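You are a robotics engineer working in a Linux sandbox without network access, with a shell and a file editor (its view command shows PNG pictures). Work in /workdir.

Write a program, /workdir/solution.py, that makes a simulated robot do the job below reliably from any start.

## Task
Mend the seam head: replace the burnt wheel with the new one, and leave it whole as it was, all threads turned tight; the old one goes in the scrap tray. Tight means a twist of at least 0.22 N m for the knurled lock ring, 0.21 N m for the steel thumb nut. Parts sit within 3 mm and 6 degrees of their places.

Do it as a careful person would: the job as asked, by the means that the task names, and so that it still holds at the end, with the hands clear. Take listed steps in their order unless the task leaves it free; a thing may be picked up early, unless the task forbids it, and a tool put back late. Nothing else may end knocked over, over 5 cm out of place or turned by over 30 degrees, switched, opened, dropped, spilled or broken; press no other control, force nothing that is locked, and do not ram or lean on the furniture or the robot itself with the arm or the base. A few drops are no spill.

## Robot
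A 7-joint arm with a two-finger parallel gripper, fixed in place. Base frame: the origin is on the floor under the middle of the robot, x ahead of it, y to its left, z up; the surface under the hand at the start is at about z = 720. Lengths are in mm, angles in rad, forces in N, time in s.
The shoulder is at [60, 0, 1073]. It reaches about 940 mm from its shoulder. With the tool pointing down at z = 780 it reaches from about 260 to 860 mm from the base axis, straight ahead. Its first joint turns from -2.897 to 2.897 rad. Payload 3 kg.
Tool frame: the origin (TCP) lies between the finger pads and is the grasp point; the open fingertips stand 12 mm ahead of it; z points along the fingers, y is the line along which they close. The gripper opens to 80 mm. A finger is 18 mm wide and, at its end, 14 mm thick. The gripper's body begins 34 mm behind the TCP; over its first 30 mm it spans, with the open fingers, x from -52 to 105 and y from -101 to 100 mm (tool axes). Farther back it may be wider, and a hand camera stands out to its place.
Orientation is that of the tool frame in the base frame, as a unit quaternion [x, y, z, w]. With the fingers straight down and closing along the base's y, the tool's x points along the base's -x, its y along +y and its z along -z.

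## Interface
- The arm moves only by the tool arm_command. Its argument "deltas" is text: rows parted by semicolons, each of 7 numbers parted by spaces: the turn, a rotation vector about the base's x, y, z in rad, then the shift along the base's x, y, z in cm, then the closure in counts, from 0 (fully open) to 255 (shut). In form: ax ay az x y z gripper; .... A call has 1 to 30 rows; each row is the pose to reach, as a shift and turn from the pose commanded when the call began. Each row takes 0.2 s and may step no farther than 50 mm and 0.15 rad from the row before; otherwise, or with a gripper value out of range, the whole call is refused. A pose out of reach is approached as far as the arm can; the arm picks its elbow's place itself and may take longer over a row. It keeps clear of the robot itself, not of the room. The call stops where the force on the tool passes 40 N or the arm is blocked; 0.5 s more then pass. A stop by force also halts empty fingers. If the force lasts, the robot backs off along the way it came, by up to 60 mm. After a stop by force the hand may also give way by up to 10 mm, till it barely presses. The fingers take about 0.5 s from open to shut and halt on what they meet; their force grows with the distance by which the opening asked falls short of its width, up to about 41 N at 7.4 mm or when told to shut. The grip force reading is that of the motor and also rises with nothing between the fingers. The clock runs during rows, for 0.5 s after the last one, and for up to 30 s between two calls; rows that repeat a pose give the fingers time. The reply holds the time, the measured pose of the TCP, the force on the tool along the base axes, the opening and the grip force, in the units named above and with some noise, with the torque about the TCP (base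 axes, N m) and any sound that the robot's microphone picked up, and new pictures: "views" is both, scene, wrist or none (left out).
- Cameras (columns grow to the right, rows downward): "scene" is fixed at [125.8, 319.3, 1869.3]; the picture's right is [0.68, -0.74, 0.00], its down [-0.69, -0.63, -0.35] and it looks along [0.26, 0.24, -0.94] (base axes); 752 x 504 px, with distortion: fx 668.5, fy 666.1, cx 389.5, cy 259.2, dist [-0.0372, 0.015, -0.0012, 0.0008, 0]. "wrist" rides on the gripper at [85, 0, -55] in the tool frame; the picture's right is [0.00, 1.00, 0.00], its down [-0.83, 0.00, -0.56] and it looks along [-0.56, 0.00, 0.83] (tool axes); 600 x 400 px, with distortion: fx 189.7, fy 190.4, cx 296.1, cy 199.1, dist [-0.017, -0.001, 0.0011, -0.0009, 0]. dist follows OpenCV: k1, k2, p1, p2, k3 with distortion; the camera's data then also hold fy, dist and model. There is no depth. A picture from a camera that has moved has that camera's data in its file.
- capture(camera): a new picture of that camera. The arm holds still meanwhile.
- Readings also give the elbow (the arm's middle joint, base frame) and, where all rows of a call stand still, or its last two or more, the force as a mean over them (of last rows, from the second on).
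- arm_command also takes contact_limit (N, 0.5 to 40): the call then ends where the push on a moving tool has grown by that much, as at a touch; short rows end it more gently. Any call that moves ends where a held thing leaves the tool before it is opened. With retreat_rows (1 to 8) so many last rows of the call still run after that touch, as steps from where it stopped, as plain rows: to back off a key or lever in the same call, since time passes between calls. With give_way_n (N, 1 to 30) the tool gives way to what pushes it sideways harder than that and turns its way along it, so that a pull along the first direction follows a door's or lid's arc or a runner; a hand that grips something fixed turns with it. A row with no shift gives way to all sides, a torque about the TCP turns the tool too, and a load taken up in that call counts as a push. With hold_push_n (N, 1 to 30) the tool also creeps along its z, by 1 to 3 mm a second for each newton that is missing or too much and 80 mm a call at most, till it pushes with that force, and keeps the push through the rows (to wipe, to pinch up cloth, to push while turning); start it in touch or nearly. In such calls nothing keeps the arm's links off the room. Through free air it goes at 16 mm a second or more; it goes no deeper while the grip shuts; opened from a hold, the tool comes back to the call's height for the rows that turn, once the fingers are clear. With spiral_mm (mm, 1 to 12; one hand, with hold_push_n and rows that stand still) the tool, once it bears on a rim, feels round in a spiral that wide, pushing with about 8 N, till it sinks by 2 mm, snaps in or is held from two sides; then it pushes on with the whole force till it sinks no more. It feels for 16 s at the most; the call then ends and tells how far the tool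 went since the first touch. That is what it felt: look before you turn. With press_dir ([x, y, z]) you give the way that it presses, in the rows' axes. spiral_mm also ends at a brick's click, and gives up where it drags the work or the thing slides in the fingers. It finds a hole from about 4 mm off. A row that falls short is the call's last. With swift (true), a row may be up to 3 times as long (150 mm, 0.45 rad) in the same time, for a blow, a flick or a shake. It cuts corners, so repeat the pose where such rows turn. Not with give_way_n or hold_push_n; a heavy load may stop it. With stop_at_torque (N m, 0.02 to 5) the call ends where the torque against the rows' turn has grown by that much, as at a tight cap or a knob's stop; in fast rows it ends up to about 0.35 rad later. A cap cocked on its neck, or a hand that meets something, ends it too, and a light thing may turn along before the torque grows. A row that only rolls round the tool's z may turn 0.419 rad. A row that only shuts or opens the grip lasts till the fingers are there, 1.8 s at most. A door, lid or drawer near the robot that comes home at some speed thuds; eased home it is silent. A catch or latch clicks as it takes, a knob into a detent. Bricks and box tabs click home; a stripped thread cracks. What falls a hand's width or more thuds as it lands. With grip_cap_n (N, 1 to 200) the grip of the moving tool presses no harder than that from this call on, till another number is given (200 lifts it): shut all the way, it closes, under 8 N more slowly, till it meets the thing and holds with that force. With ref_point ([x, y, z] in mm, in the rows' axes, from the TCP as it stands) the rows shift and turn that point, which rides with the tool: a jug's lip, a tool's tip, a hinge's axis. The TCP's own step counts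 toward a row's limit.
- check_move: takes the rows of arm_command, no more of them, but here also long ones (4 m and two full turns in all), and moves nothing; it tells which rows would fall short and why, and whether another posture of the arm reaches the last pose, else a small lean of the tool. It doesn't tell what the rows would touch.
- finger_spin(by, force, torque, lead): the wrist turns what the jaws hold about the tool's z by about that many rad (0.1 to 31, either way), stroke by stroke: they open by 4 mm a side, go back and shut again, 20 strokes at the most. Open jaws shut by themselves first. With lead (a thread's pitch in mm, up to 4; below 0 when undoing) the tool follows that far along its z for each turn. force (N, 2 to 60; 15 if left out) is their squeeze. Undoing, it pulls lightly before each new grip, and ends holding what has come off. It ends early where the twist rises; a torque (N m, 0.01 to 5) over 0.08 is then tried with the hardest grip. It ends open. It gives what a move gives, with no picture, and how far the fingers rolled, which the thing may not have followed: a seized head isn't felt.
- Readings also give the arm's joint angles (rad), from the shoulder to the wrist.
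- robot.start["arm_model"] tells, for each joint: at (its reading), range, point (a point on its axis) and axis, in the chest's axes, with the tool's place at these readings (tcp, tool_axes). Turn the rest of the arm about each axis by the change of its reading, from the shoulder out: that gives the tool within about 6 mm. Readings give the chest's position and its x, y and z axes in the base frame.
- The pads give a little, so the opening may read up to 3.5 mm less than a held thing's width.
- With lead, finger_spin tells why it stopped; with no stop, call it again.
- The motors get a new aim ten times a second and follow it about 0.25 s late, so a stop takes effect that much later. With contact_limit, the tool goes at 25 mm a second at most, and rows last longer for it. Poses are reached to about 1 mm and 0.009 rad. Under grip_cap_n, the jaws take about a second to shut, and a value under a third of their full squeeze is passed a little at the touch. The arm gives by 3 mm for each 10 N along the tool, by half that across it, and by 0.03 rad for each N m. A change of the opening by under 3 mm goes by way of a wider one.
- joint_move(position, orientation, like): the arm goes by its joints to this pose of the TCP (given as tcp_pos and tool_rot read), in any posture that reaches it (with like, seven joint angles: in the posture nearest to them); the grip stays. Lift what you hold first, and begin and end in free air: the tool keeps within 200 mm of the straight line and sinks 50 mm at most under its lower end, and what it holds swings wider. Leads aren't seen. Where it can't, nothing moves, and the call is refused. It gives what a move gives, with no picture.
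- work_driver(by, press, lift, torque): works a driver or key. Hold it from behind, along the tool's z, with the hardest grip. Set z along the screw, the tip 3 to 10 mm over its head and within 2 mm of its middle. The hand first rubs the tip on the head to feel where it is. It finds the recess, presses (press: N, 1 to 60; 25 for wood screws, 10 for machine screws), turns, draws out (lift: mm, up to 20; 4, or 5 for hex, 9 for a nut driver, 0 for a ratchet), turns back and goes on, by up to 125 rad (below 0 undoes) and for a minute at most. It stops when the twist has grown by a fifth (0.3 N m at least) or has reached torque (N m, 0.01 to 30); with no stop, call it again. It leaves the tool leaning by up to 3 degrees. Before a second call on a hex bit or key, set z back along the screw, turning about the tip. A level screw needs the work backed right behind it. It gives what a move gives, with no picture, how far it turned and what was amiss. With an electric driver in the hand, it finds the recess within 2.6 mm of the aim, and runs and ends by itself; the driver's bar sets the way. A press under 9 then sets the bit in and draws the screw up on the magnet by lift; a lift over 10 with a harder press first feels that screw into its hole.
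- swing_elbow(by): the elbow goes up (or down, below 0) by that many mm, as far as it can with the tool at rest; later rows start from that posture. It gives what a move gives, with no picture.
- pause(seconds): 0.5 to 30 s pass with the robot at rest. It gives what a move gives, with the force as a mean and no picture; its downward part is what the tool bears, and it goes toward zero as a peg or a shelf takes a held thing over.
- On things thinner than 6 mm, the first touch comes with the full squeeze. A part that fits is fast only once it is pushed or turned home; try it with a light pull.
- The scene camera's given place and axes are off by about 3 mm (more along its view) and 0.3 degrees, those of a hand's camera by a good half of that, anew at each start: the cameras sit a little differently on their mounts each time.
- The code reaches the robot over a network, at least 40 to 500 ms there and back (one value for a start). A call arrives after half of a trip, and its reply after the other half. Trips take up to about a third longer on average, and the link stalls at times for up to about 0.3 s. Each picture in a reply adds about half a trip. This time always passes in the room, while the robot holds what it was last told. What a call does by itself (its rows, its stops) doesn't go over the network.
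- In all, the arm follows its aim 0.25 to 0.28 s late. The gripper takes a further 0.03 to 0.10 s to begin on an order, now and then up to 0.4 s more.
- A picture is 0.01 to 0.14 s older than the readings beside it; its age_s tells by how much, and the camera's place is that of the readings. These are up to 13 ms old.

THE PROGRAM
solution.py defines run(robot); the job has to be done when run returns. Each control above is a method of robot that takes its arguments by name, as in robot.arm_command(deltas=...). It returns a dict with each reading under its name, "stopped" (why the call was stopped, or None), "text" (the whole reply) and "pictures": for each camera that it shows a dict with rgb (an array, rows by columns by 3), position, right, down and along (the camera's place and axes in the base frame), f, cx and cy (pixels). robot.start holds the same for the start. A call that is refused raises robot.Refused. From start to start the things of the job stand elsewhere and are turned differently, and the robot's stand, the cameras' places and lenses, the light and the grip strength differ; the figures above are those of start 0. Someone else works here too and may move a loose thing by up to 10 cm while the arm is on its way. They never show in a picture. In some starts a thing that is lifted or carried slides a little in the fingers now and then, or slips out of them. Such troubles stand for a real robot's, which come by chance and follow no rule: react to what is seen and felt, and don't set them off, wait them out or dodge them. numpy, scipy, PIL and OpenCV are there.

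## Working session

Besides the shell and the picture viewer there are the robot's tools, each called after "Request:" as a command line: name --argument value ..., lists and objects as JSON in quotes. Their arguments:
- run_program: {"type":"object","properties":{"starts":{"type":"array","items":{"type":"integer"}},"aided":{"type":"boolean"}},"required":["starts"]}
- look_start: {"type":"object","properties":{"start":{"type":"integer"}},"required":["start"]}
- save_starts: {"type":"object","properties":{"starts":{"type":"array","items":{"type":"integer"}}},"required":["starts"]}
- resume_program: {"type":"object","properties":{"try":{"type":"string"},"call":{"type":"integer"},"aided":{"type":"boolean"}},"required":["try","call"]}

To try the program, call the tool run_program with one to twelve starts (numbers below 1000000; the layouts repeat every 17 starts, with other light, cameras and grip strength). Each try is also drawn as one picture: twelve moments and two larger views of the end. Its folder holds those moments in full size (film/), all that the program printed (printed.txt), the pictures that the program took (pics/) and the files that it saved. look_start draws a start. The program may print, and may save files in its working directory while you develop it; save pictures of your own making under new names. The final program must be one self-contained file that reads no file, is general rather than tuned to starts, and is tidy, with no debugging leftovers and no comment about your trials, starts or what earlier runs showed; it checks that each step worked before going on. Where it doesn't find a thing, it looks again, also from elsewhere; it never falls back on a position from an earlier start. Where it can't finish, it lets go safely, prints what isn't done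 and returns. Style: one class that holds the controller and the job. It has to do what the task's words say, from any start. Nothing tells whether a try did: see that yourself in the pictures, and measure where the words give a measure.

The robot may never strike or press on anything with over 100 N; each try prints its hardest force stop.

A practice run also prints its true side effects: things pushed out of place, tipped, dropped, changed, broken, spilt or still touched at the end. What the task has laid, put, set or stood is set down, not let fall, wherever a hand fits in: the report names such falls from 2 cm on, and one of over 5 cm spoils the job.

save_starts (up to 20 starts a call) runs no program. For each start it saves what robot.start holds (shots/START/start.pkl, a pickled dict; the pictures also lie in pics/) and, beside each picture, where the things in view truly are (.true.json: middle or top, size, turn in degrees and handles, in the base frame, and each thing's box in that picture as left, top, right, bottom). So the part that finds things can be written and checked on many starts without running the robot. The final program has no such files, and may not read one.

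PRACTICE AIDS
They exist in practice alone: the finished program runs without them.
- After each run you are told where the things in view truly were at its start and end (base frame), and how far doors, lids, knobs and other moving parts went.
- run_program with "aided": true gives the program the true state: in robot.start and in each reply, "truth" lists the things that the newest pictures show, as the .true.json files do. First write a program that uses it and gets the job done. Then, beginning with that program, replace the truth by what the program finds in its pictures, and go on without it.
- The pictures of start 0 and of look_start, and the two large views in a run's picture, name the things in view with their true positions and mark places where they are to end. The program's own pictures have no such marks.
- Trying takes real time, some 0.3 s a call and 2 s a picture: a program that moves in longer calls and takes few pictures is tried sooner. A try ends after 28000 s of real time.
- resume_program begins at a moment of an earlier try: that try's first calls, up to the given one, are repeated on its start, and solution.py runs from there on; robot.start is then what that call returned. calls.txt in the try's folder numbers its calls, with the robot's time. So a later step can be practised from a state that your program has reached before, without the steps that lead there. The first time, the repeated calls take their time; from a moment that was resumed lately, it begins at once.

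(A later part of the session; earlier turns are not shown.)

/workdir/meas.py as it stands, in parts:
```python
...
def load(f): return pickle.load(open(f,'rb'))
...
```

View /workdir/pics/m.png

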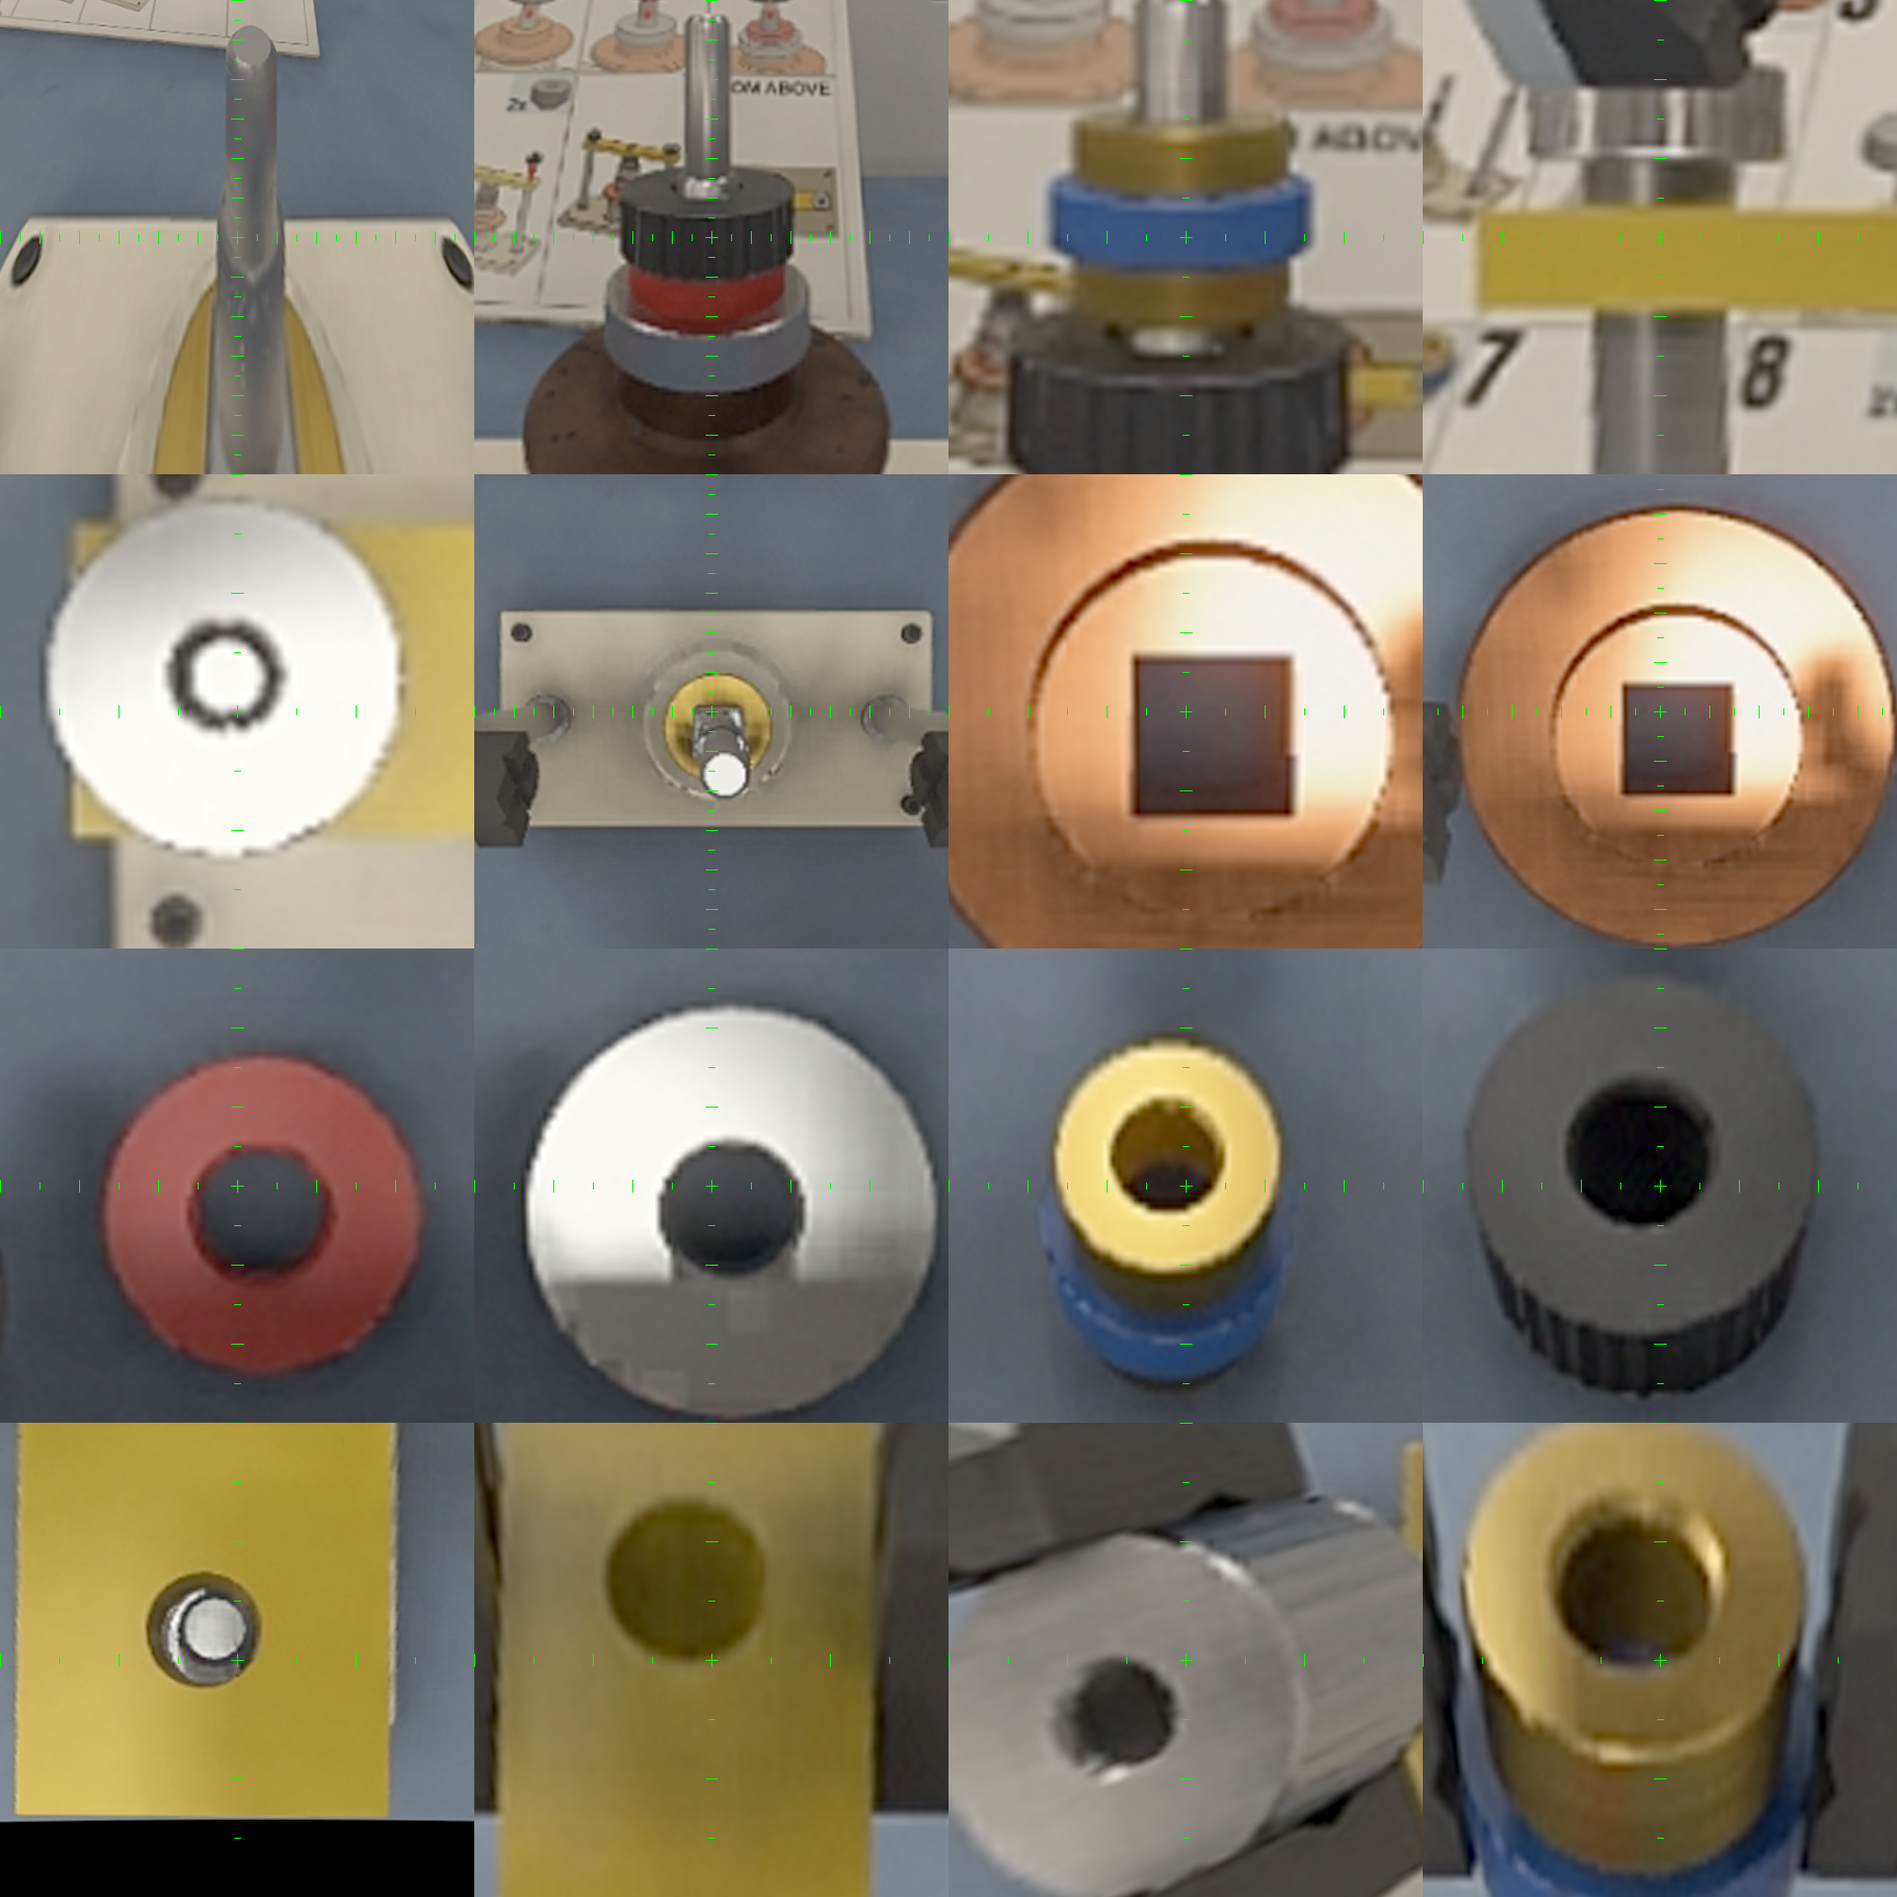

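```bash
cd /workdir && ls && cat base.py && cat meas.py && cat mont.py && ls runs && cat shots/7/pics/*scene*.true.json | head -100
```

```text
base.py
exp1.py
exp2.py
meas.py
mont.py
pics
runs
shots
solution.py
start0
import numpy as np, cv2, pickle
np.set_printoptions(suppress=True, precision=2, linewidth=200)
from scipy.spatial.transform import Rotation as Rot

def down(yaw, pitch=0.0):
    """tool pointing down, camera on the -heading side; pitch>0 tips the fingers toward heading"""
    return Rot.from_euler('z', yaw) * Rot.from_euler('y', -pitch) * Rot.from_quat([0,1,0,0])

class Base:
    def __init__(s, robot):
        s.r = robot; s.last = robot.start
        s.p = np.array(s.last['tcp_pos'], float); s.R = Rot.from_quat(s.last['tool_rot'])
        s.g = 0 if s.last['gripper_width']>78 else 255
        s.n = 0
    def show(s, tag, full=False):
        l = s.last
        if full: print(tag, l['text'])
        else: print(tag, 't', l['clock'], 'p', l['tcp_pos'], 'e', np.round((Rot.from_quat(l['tool_rot'])*Rot.from_quat([0,1,0,0]).inv()).as_euler('ZYX',degrees=True),1), 'F', l['contact_force'], 'T', l['torque'], 'w', l['gripper_width'], 'ff', l['finger_force'], 'stop', (l['stopped'] or '')[:70])
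    def rows(s, poses, **kw):
        txt = []
        for p, R, g in poses:
            rv = (R * s.R.inv()).as_rotvec(); d = (np.array(p) - s.p) / 10
            txt.append(' '.join('%.5f' % v for v in [*rv, *d]) + ' %d' % g)
        s.last = s.r.arm_command(deltas='; '.join(txt), **kw)
        s.g = poses[-1][2]
        if 'out of reach' in s.last['text']: s.last['stopped'] = s.last['stopped'] or 'short'; print('SHORT', s.extra())
        if s.last['stopped']:
            s.sync()
            if 'as was asked' not in s.last['stopped']: s.show('STOP')
        else: s.p, s.R = np.array(poses[-1][0], float), poses[-1][1]
        return s.last
    def sync(s):
        s.p = np.array(s.last['tcp_pos'], float); s.R = Rot.from_quat(s.last['tool_rot'])
    def go(s, p=None, R=None, g=None, step=40, astep=0.13, **kw):
        p = s.p if p is None else np.array(p, float); R = s.R if R is None else R; g = s.g if g is None else g
        rv = (R * s.R.inv()).as_rotvec()
        n = int(max(1, np.ceil(np.linalg.norm(p - s.p) / step), np.ceil(np.linalg.norm(rv) / astep)))
        P = [(s.p + (p - s.p) * k / n, Rot.from_rotvec(rv * k / n) * s.R, g) for k in range(1, n + 1)]
        for i in range(0, n, 20):
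            s.rows(P[i:i + 20], **kw)
            if s.last['stopped']: break
        return s.last
    def width(s, w): return int(round(np.clip((80 - w) / 80 * 255, 0, 255)))
    def snap(s, name, cam='wrist'):
        r = s.r.capture(camera=cam)
        pic = r['pictures'][cam]
        pickle.dump(dict(pic=pic, tcp=s.last['tcp_pos'], rot=s.last['tool_rot'], truth=r.get('truth')), open(f'{name}.pkl', 'wb'))
        cv2.imwrite(f'{name}.png', pic['rgb'][:, :, ::-1])
        return r
    def extra(s):
        std=('clock','tcp_pos','tool_rot','contact_force','torque','gripper_width','finger_force','joint angles','elbow','chest position','chest axes','stopped','text','pictures','truth',"joints allow a turn about the tool's z of")
        return [l for l in s.last['text'].split('\n') if l.split(':')[0] not in std and 'as was asked' not in l and 'stops so far' not in l]
    def log(s, tag):
        s.show(tag)
        e = s.extra()
        if e: print('    ', e)
    def truth(s, *names, cam='scene'):
        r = s.r.capture(camera=cam)
        t = r['truth']
        if isinstance(t, dict): t = t.get('things', t)
        for x in t:
            if any(n in x['name'].split() for n in names): print('    T', x['name'], x.get('centre'), 'yaw', x.get('yaw'), 'tilt', x.get('tilt'), x.get('foot_top_z'))
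        return t
    def spin(s, **kw):
        s.last = s.r.finger_spin(**kw); s.sync(); s.log('spin %s' % kw)
    def meas(s): return np.array(s.last['tcp_pos'], float), Rot.from_quat(s.last['tool_rot'])
    def fine(s, p, R=None, n=3, tol=0.25, **kw):
        R = s.R if R is None else R
        p = np.array(p, float)
        s.go(p, R, **kw)
        for i in range(n):
            mp, mR = s.meas()
            if np.linalg.norm(mp - p) < tol and (mR * R.inv()).magnitude() < 0.004: break
            s.sync(); s.go(p, R)

def lean(az, th):
    """fingers point down and toward azimuth az; camera on the upper side"""
    return Rot.from_euler('z', az) * Rot.from_euler('y', -th) * Rot.from_euler('z', np.pi) * Rot.from_quat([0,1,0,0])
D=np.radians
import pickle,cv2,numpy as np
def load(f): return pickle.load(open(f,'rb'))
def proj(p,P):
    A=np.array([p['right'],p['down'],p['along']]); q=(P-p['position'])@A.T
    x,y=q[...,0]/q[...,2],q[...,1]/q[...,2]; k1,k2,p1,p2,k3=p['dist']; r=x*x+y*y; g=1+r*(k1+r*(k2+r*k3))
    return np.stack([p['f']*(x*g+2*p1*x*y+p2*(r+2*x*x))+p['cx'],p['fy']*(y*g+p1*(r+2*y*y)+2*p2*x*y)+p['cy']],-1)
def rect(f,c,ax,ay,h,sc,step=5):
    p=load(f)['pic']; t=np.arange(-h,h,1/sc); U,V=np.meshgrid(t,-t)
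    P=np.array(c)+U[...,None]*np.array(ax)+V[...,None]*np.array(ay)
    m=proj(p,P).astype(np.float32); im=cv2.remap(p['rgb'][:,:,::-1],m[...,0],m[...,1],cv2.INTER_CUBIC)
    im=(255*(im/255)**0.65).astype(np.uint8)
    for k in range(-int(h//step)*step,int(h)+1,step):
        a=int(round((k+h)*sc)); m=int(h*sc); L=6 if k%(2*step)==0 else 3
        cv2.line(im,(a,m-L),(a,m+L),(0,255,0),1); cv2.line(im,(m-L,a),(m+L,a),(0,255,0),1)
    return cv2.resize(im,(480,480))
X,Y,Z=np.eye(3)
ims=[rect('runs/010_start7/bare2.pkl',[700,50,830],-Y,Z,60,4),
rect('runs/006_start7/side2.pkl',[700,50,830],-Y,Z,60,4),
rect('runs/006_start7/side1.pkl',[700,50,855],-Y,Z,30,8),
rect('runs/002_start7/side2.pkl',[700,135,880],-Y,Z,30,8),
rect('runs/002_start7/nut930b.pkl',[700,135,897],-Y,X,20,12),
rect('runs/010_start7/bare1.pkl',[700,50,736],-Y,X,120,2,10),
rect('runs/011_start7/new_look2.pkl',[540,301,742],-Y,X,30,8),
rect('runs/011_start7/new_look2.pkl',[540,301,726],-Y,X,48,5),
rect('runs/010_start7/washer_3.pkl',[744,-149,729],-Y,X,30,8),
rect('runs/010_start7/flange_3.pkl',[763,-230,732],-Y,X,30,8),
rect('runs/013_start7/sw_look.pkl',[498,2,744],X,Y,30,8),
rect('runs/011_start7/ring_look.pkl',[501,-61,735],X,Y,30,8),
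rect('runs/013_start7/br_held.pkl',[700,-36,907.5],X,Y,20,12),
rect('runs/013_start7/br_held.pkl',[700,49,907.5],X,Y,20,12),
rect('runs/013_start7/nut_held.pkl',[700,134,914],X,Y,20,12),
rect('runs/013_start7/sw_held.pkl',[699,50,907.5],X,Y,20,12)]
cv2.imwrite('pics/m.png',np.vstack([np.hstack(ims[i:i+4]) for i in range(0,16,4)]))
import sys,cv2,numpy as np
# usage: mont.py out cols scale [crop x0,y0,x1,y1|-] files...
out,cols,sc,crop=sys.argv[1],int(sys.argv[2]),float(sys.argv[3]),sys.argv[4]
ims=[]
for f in sys.argv[5:]:
    im=cv2.imread(f)
    if crop!='-':
        a,b,c,d=map(int,crop.split(',')); im=im[b:d,a:c]
    im=cv2.resize(im,None,fx=sc,fy=sc,interpolation=cv2.INTER_CUBIC if sc>=1 else cv2.INTER_AREA)
    cv2.putText(im,f.split('/')[-1][:-4],(4,14),0,0.5,(0,255,0),1)
    ims.append(im)
h=max(i.shape[0] for i in ims);w=max(i.shape[1] for i in ims)
ims=[np.pad(i,((0,h-i.shape[0]),(0,w-i.shape[1]),(0,0))) for i in ims]
while len(ims)%cols: ims.append(np.zeros_like(ims[0]))
cv2.imwrite(out,np.vstack([np.hstack(ims[i:i+cols]) for i in range(0,len(ims),cols)]))
002_start7
003_start7
004_start7
005_start7
006_start7
007_start7
008_start7
009_start7
010_start7
011_start7
012_start7
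013_start7
014_start7
{"time_s": 0.0, "things": [{"name": "new wheel", "centre": [651.0, 264.0, 731.0], "size": [89.0, 89.0, 22.0], "yaw": 147.0, "tilt": 0, "foot_top_z": [720.0, 742.0], "box": [231, 247, 284, 299]}, {"name": "clamp flange", "centre": [700.0, 50.0, 808.0], "size": [52.0, 52.0, 12.0], "yaw": -90.0, "tilt": 0, "foot_top_z": [802.0, 814.0], "box": [362, 209, 394, 231]}, {"name": "fibre washer", "centre": [700.0, 50.0, 818.0], "size": [40.0, 40.0, 9.0], "yaw": -90.0, "tilt": 0, "foot_top_z": [814.0, 823.0]}, {"name": "water swivel", "centre": [700.0, 50.0, 854.0], "size": [34.0, 34.0, 24.0], "yaw": -90.0, "tilt": 0, "foot_top_z": [842.0, 866.0], "box": [369, 210, 387, 216]}, {"name": "bearing bridge", "centre": [700.0, 50.0, 873.0], "size": [200.0, 30.0, 12.0], "yaw": -90.0, "tilt": 0, "foot_top_z": [867.0, 879.0], "box": [310, 184, 445, 219]}, {"name": "knurled lock ring", "centre": [700.0, 50.0, 831.0], "size": [44.0, 44.0, 15.0], "yaw": -90.0, "tilt": 0, "foot_top_z": [823.0, 838.0], "box": [364, 209, 391, 225]}, {"name": "steel thumb nut", "centre": [700.0, 135.0, 888.0], "size": [30.0, 30.0, 18.0], "yaw": -90.0, "tilt": 0, "foot_top_z": [879.0, 897.0], "box": [310, 192, 330, 214]}, {"name": "steel thumb nut", "centre": [700.0, -35.0, 888.0], "size": [30.0, 30.0, 18.0], "yaw": -90.0, "tilt": 0, "foot_top_z": [879.0, 897.0], "box": [423, 179, 444, 200]}, {"name": "burnt wheel", "centre": [700.0, 50.0, 791.0], "size": [89.0, 89.0, 22.0], "yaw": -90.0, "tilt": 0, "foot_top_z": [780.0, 802.0], "box": [351, 208, 406, 246]}, {"name": "scrap tray", "top": [606.0, -218.0, 724.0], "size": [144.0, 124.0], "yaw": -63.0}]}
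```

```bash
cd /workdir && cat exp2.py; ls shots/7 shots/7/pics; ls runs/014_start7 runs/013_start7
```

```text
def run(robot):
    b = Base(robot)
    c=np.array([700,135.3,913.])
    for off in ([3,0],[2.2,0],[1.5,0],[0,2.2],[0,-1.5],[0.8,0],[0,0]):
        b.fine(c+[*off,0]); b.go(c+[*off,-14],contact_limit=6); b.show('in %s'%off); b.truth('nut',cam='wrist') if off==[0,0] else None
    a0=D(200); a1=a0-D(270)
    z=b.meas()[0][2]
    c=np.array([700,135,z])
    o=b.width(38)
    for st in range(12):
        rows=[]
        if st:
            rows=[(c,down(a1),o)]+[(c,down(a1+(a0-a1)*k/12),o) for k in range(1,13)]+[(c,down(a0),255)]
            b.rows(rows); b.show(' grip')
        n=12 if st<7 else 24
        rows=[(c+[0,0,-(1.5 if st==0 else 1.0)*k/n],down(a0+(a1-a0)*k/n),255) for k in range(1,n+1)]
        b.rows(rows,stop_at_torque=0.15); b.show('stroke %d'%st); print(b.last['joint angles'])
        c[2]-=1.0
        t=b.truth('nut',cam='wrist')
        if b.last['stopped']: break
    yaw=(b.R*down(0).inv()).as_rotvec()[2]
    for k in range(30):
        yaw-=0.04
        b.rows([(b.p,down(yaw),255)]); b.show('t')
        if b.last['torque'][2]>0.5: break
    b.truth('nut',cam='wrist')
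    b.go(g=o); b.go([700,135,940]); b.truth('nut',cam='wrist')
shots/7:
pics
start.pkl

shots/7/pics:
000_scene.json
000_scene.png
000_scene.true.json
000_wrist.json
000_wrist.png
000_wrist.true.json
runs/013_start7:
br_held.pkl
br_held.png
br_look.pkl
br_look.png
calls.txt
film
film.png
nut_held.pkl
nut_held.png
nut_look.pkl
nut_look.png
pics
printed.txt
solution.py
sw_held.pkl
sw_held.png
sw_look.pkl
sw_look.png

runs/014_start7:
calls.txt
film
film.png
pics
printed.txt
solution.py
```

```bash
cd /workdir && python3 mont.py pics/a.png 3 0.85 - shots/{0,1,2,3,4,5,6,7,8}/pics/000_scene.png && python3 mont.py pics/b.png 3 0.85 - shots/{9,10,11,12,13,14,15,16}/pics/000_scene.png
```

```text
(no output)
```

View /workdir/pics/a.png

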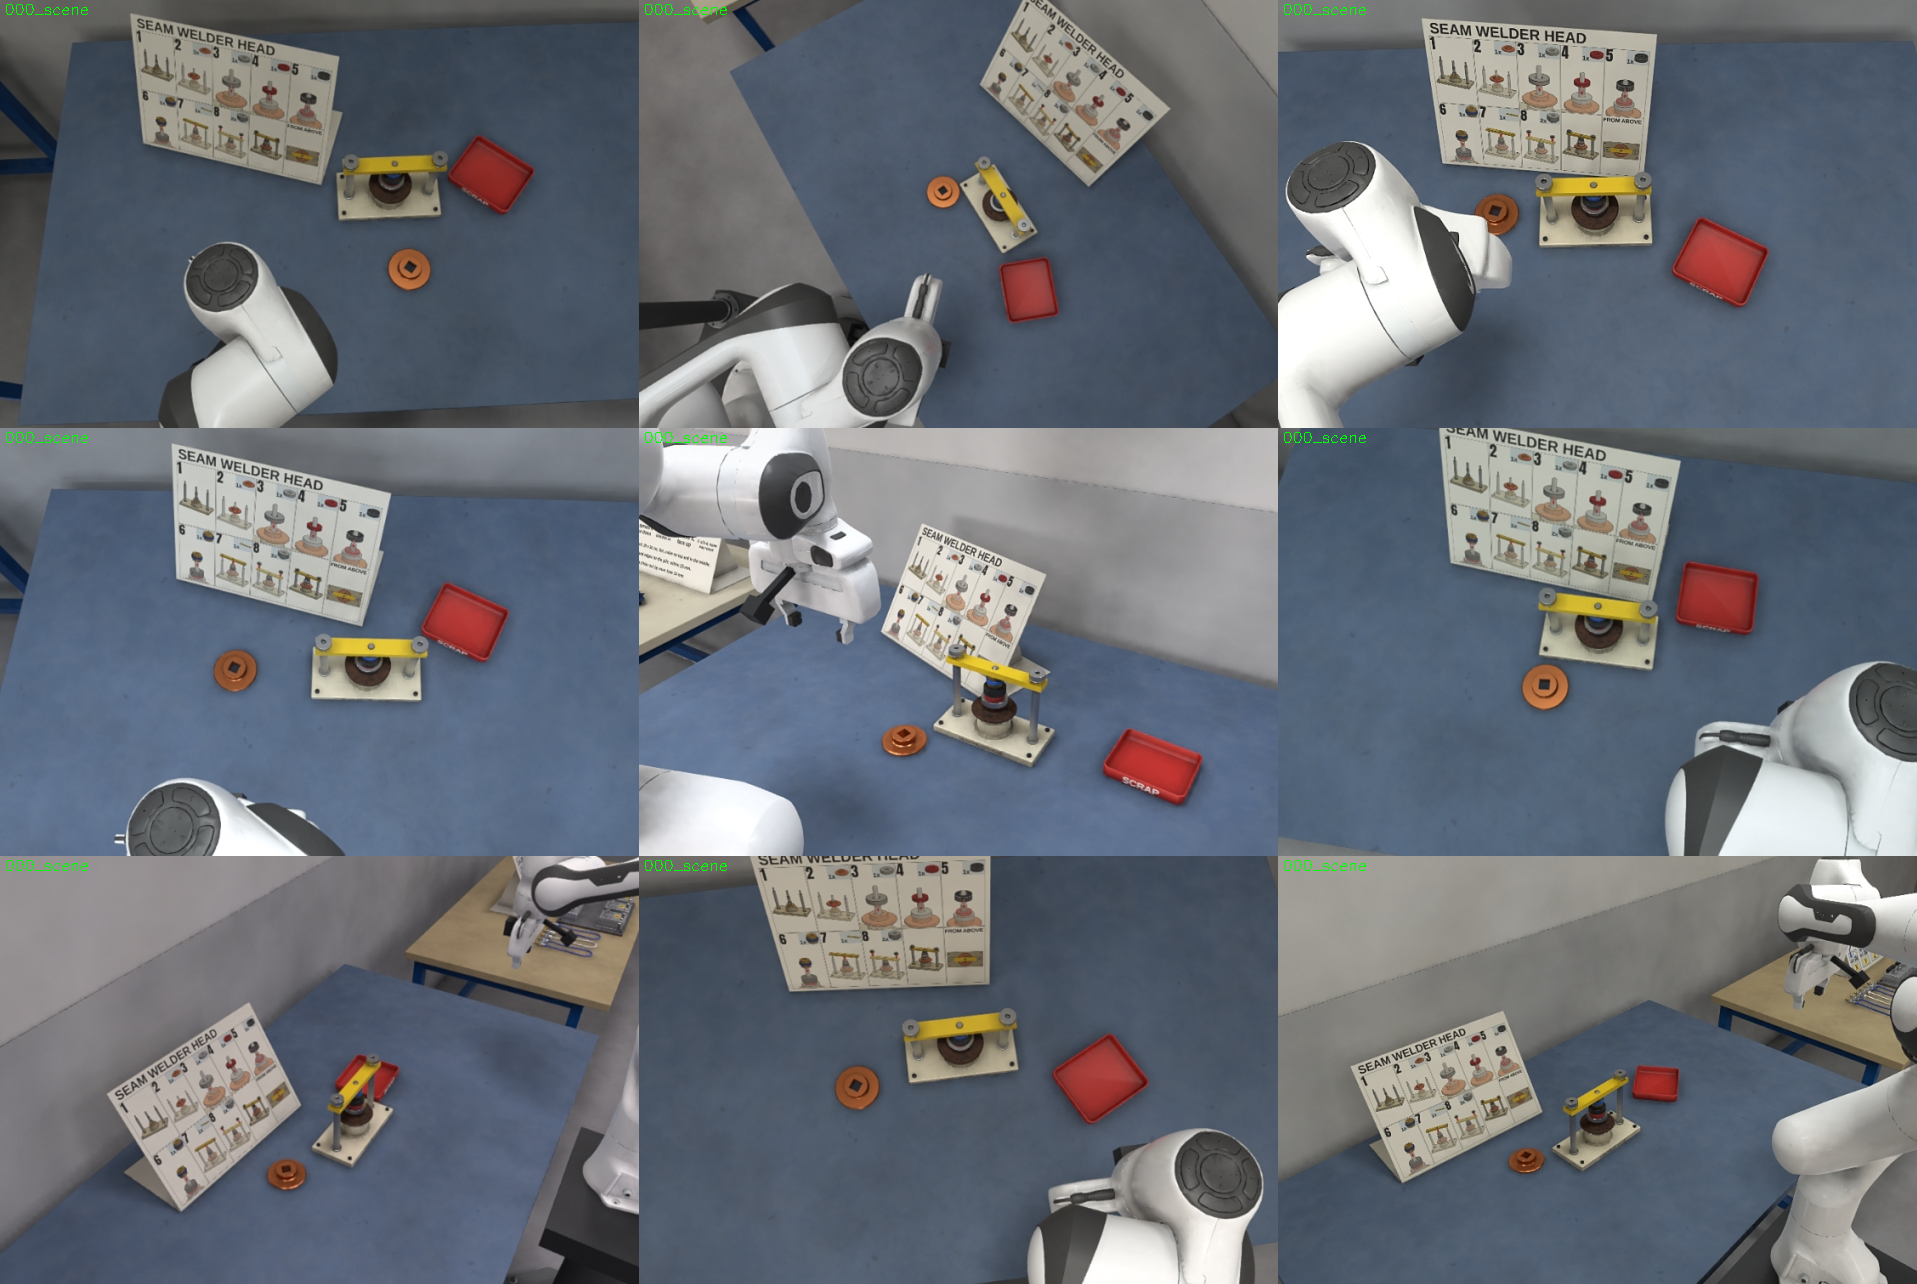

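View /workdir/pics/b.png

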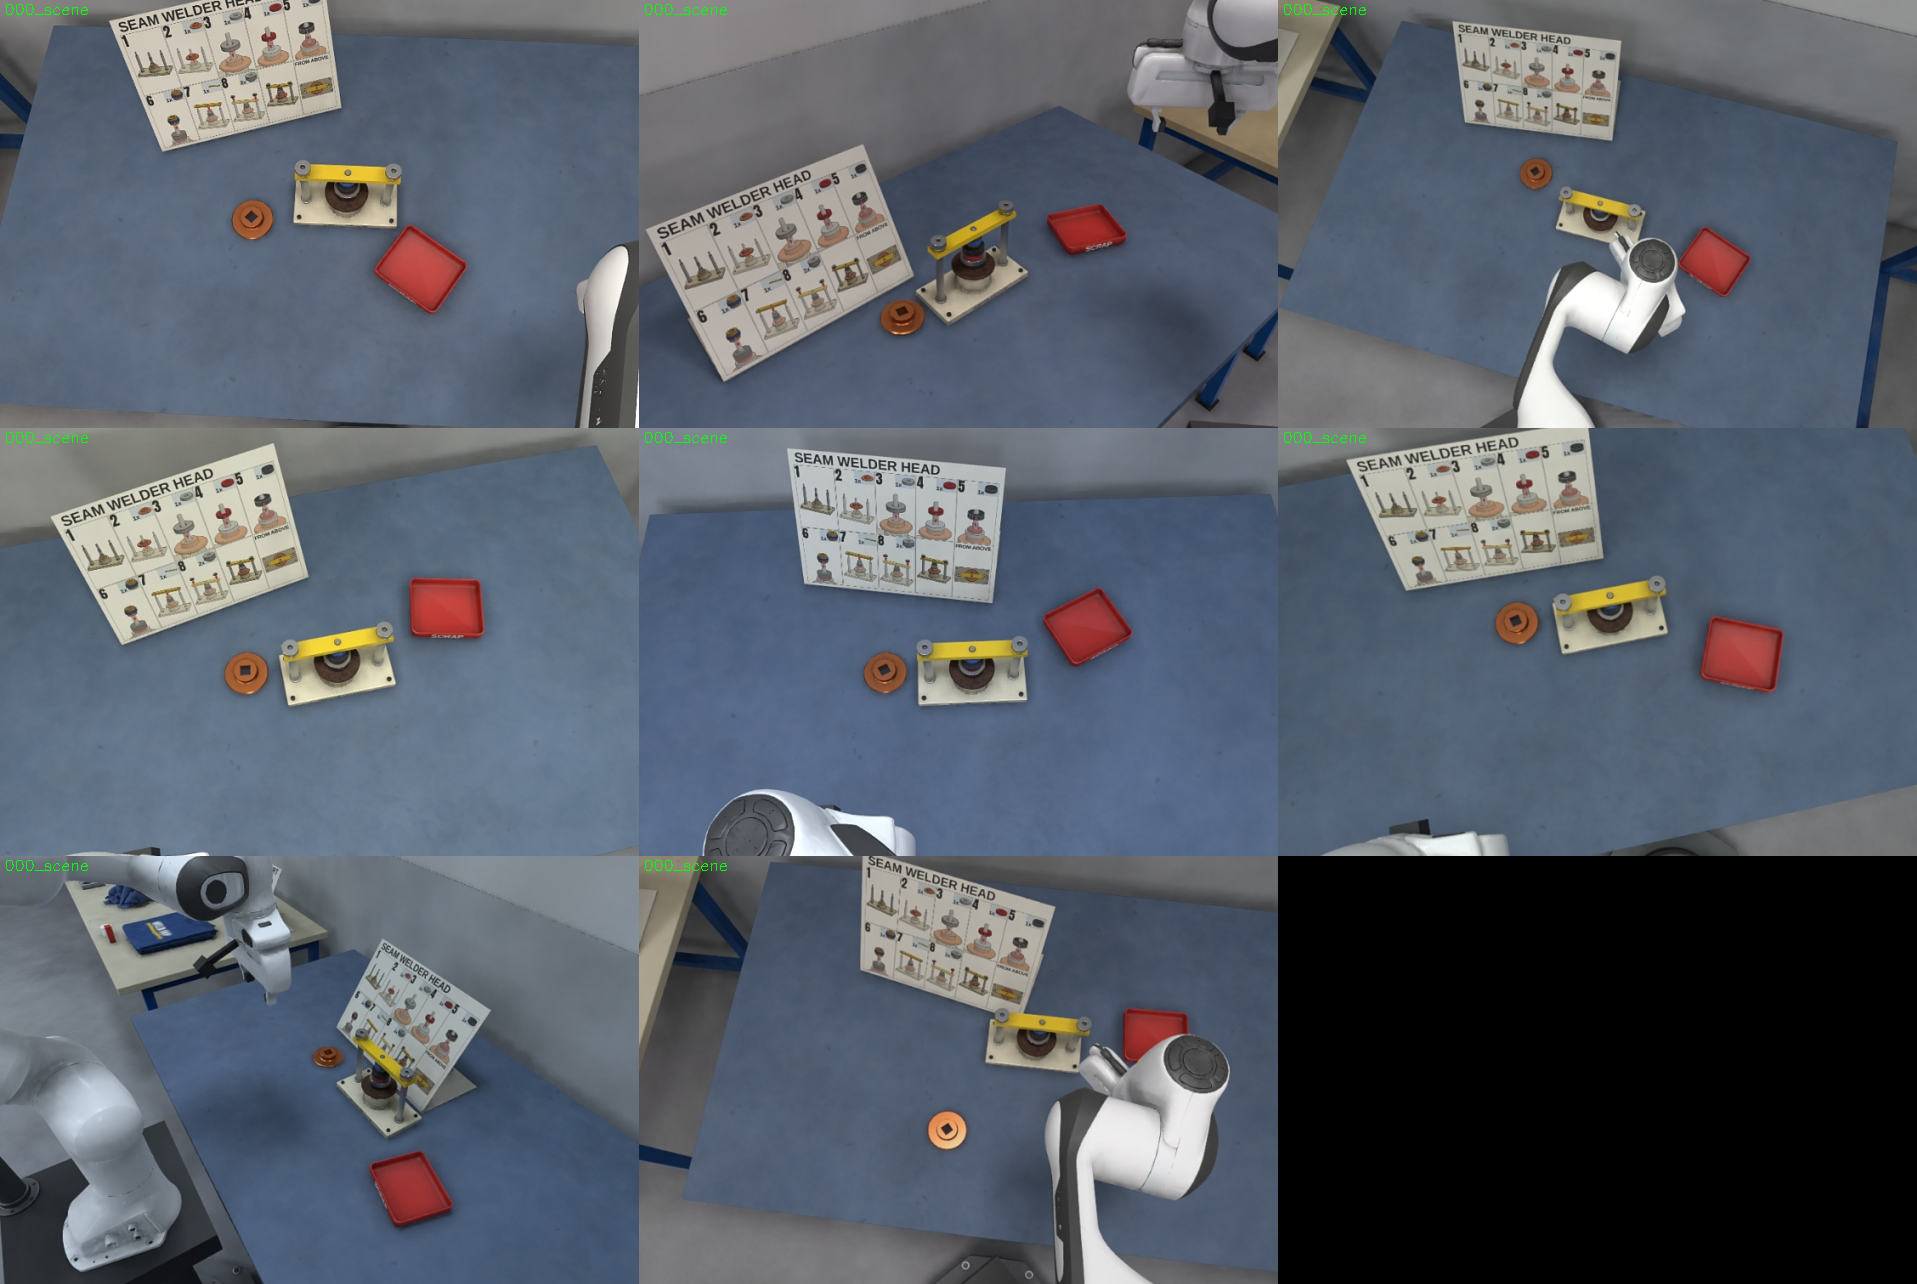

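```bash
cd /workdir && python3 mont.py pics/a.png 3 1 - runs/002_start7/{top1000,top930,nut930b}.png runs/005_start7/bridge_table.png runs/006_start7/{nonuts,nosw}.png runs/009_start7/{ring_table,lean920}.png runs/010_start7/washer_3.png runs/011_start7/{new_look2,new_held,ring_held}.png && python3 - <<'E'
import pickle,json,numpy as np
for i in range(17):
    s=pickle.load(open(f'shots/{i}/start.pkl','rb'))
    t=json.load(open(f'shots/{i}/pics/000_scene.true.json'))['things']
    d={x['name']:x for x in t}
    print(i,s['tcp_pos'],s['tool_rot'],s['chest position'],d['bearing bridge']['centre'],d['bearing bridge']['yaw'],d['new wheel']['centre'],d['scrap tray']['top'], s['joint angles'])
E
```

```text
0 [154.6, 489.1, 1079.6] [0.0, 1.0, 0.0, 0.0] [-0.0, 0.1, 1072.9] [566.0, 566.0, 873.0] -45.0 [468.0, 423.0, 731.0] [752.0, 429.0, 724.0] [1.368, -0.152, 0.01, 2.222, 0.002, 1.072, 1.379]
1 [375.4, 273.0, 1137.0] [0.0, 1.0, 0.0, 0.0] [-0.1, 0.1, 1073.1] [460.0, 601.0, 873.0] -45.0 [305.0, 610.0, 731.0] [583.0, 409.0, 724.0] [0.693, -0.442, 0.017, 2.351, 0.009, 1.232, 0.707]
2 [402.9, 188.9, 1101.6] [0.0, 1.0, 0.0, 0.0] [-0.1, 0.1, 1073.2] [650.0, 0.0, 873.0] -90.0 [667.0, 198.0, 731.0] [555.0, -237.0, 724.0] [0.499, -0.506, 0.003, 2.494, 0.002, 1.152, 0.503]
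3 [293.8, 425.1, 1124.9] [0.0, 1.0, 0.0, 0.0] [-0.1, -0.0, 1073.0] [650.0, 250.0, 873.0] -90.0 [652.0, 518.0, 731.0] [769.0, 43.0, 724.0] [1.066, -0.223, 0.002, 2.18, 0.0, 1.187, 1.068]
4 [393.0, 118.5, 1087.8] [0.0, 1.0, 0.0, 0.0] [-0.2, 0.1, 1072.8] [700.0, 0.0, 873.0] -90.0 [588.0, 140.0, 731.0] [752.0, -306.0, 724.0] [0.33, -0.627, 0.01, 2.62, 0.007, 1.148, 0.337]
5 [435.6, -46.6, 1121.5] [0.0, 1.0, 0.0, 0.0] [-0.1, 0.1, 1073.0] [700.0, 200.0, 873.0] -90.0 [586.0, 288.0, 731.0] [809.0, -21.0, 724.0] [-0.093, -0.562, -0.026, 2.485, -0.014, 1.216, -0.11]
6 [420.4, -252.7, 1087.7] [0.0, 1.0, 0.0, 0.0] [0.1, -0.0, 1073.0] [650.0, 150.0, 873.0] -90.0 [713.0, 353.0, 731.0] [711.0, -38.0, 724.0] [0.271, -0.492, -0.796, 2.37, -0.377, 1.159, -0.304]
7 [367.3, -120.8, 1100.6] [0.0, 1.0, 0.0, 0.0] [0.2, -0.1, 1073.0] [700.0, 50.0, 873.0] -90.0 [651.0, 264.0, 731.0] [606.0, -218.0, 724.0] [-0.232, -0.724, -0.124, 2.648, -0.087, 1.216, -0.295]
8 [283.2, -274.1, 1165.9] [0.0, 1.0, 0.0, 0.0] [0.0, -0.1, 1073.1] [650.0, 0.0, 873.0] -90.0 [724.0, 179.0, 731.0] [699.0, -302.0, 724.0] [-0.545, -0.684, -0.265, 2.436, -0.169, 1.375, -0.719]
9 [406.8, -264.5, 1156.6] [0.0, 1.0, 0.0, 0.0] [0.0, 0.1, 1073.0] [700.0, 100.0, 873.0] -90.0 [652.0, 299.0, 731.0] [556.0, -59.0, 724.0] [-0.243, -0.417, -0.353, 2.251, -0.145, 1.286, -0.525]
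10 [381.1, 274.3, 1171.0] [0.0, 1.0, 0.0, 0.0] [0.0, 0.0, 1073.0] [460.0, 601.0, 873.0] -45.0 [356.0, 733.0, 731.0] [658.0, 351.0, 724.0] [0.682, -0.435, 0.023, 2.258, 0.009, 1.318, 0.7]Traceback (most recent call last):
  File "<stdin>", line 6, in <module>
KeyError: 'top'
```

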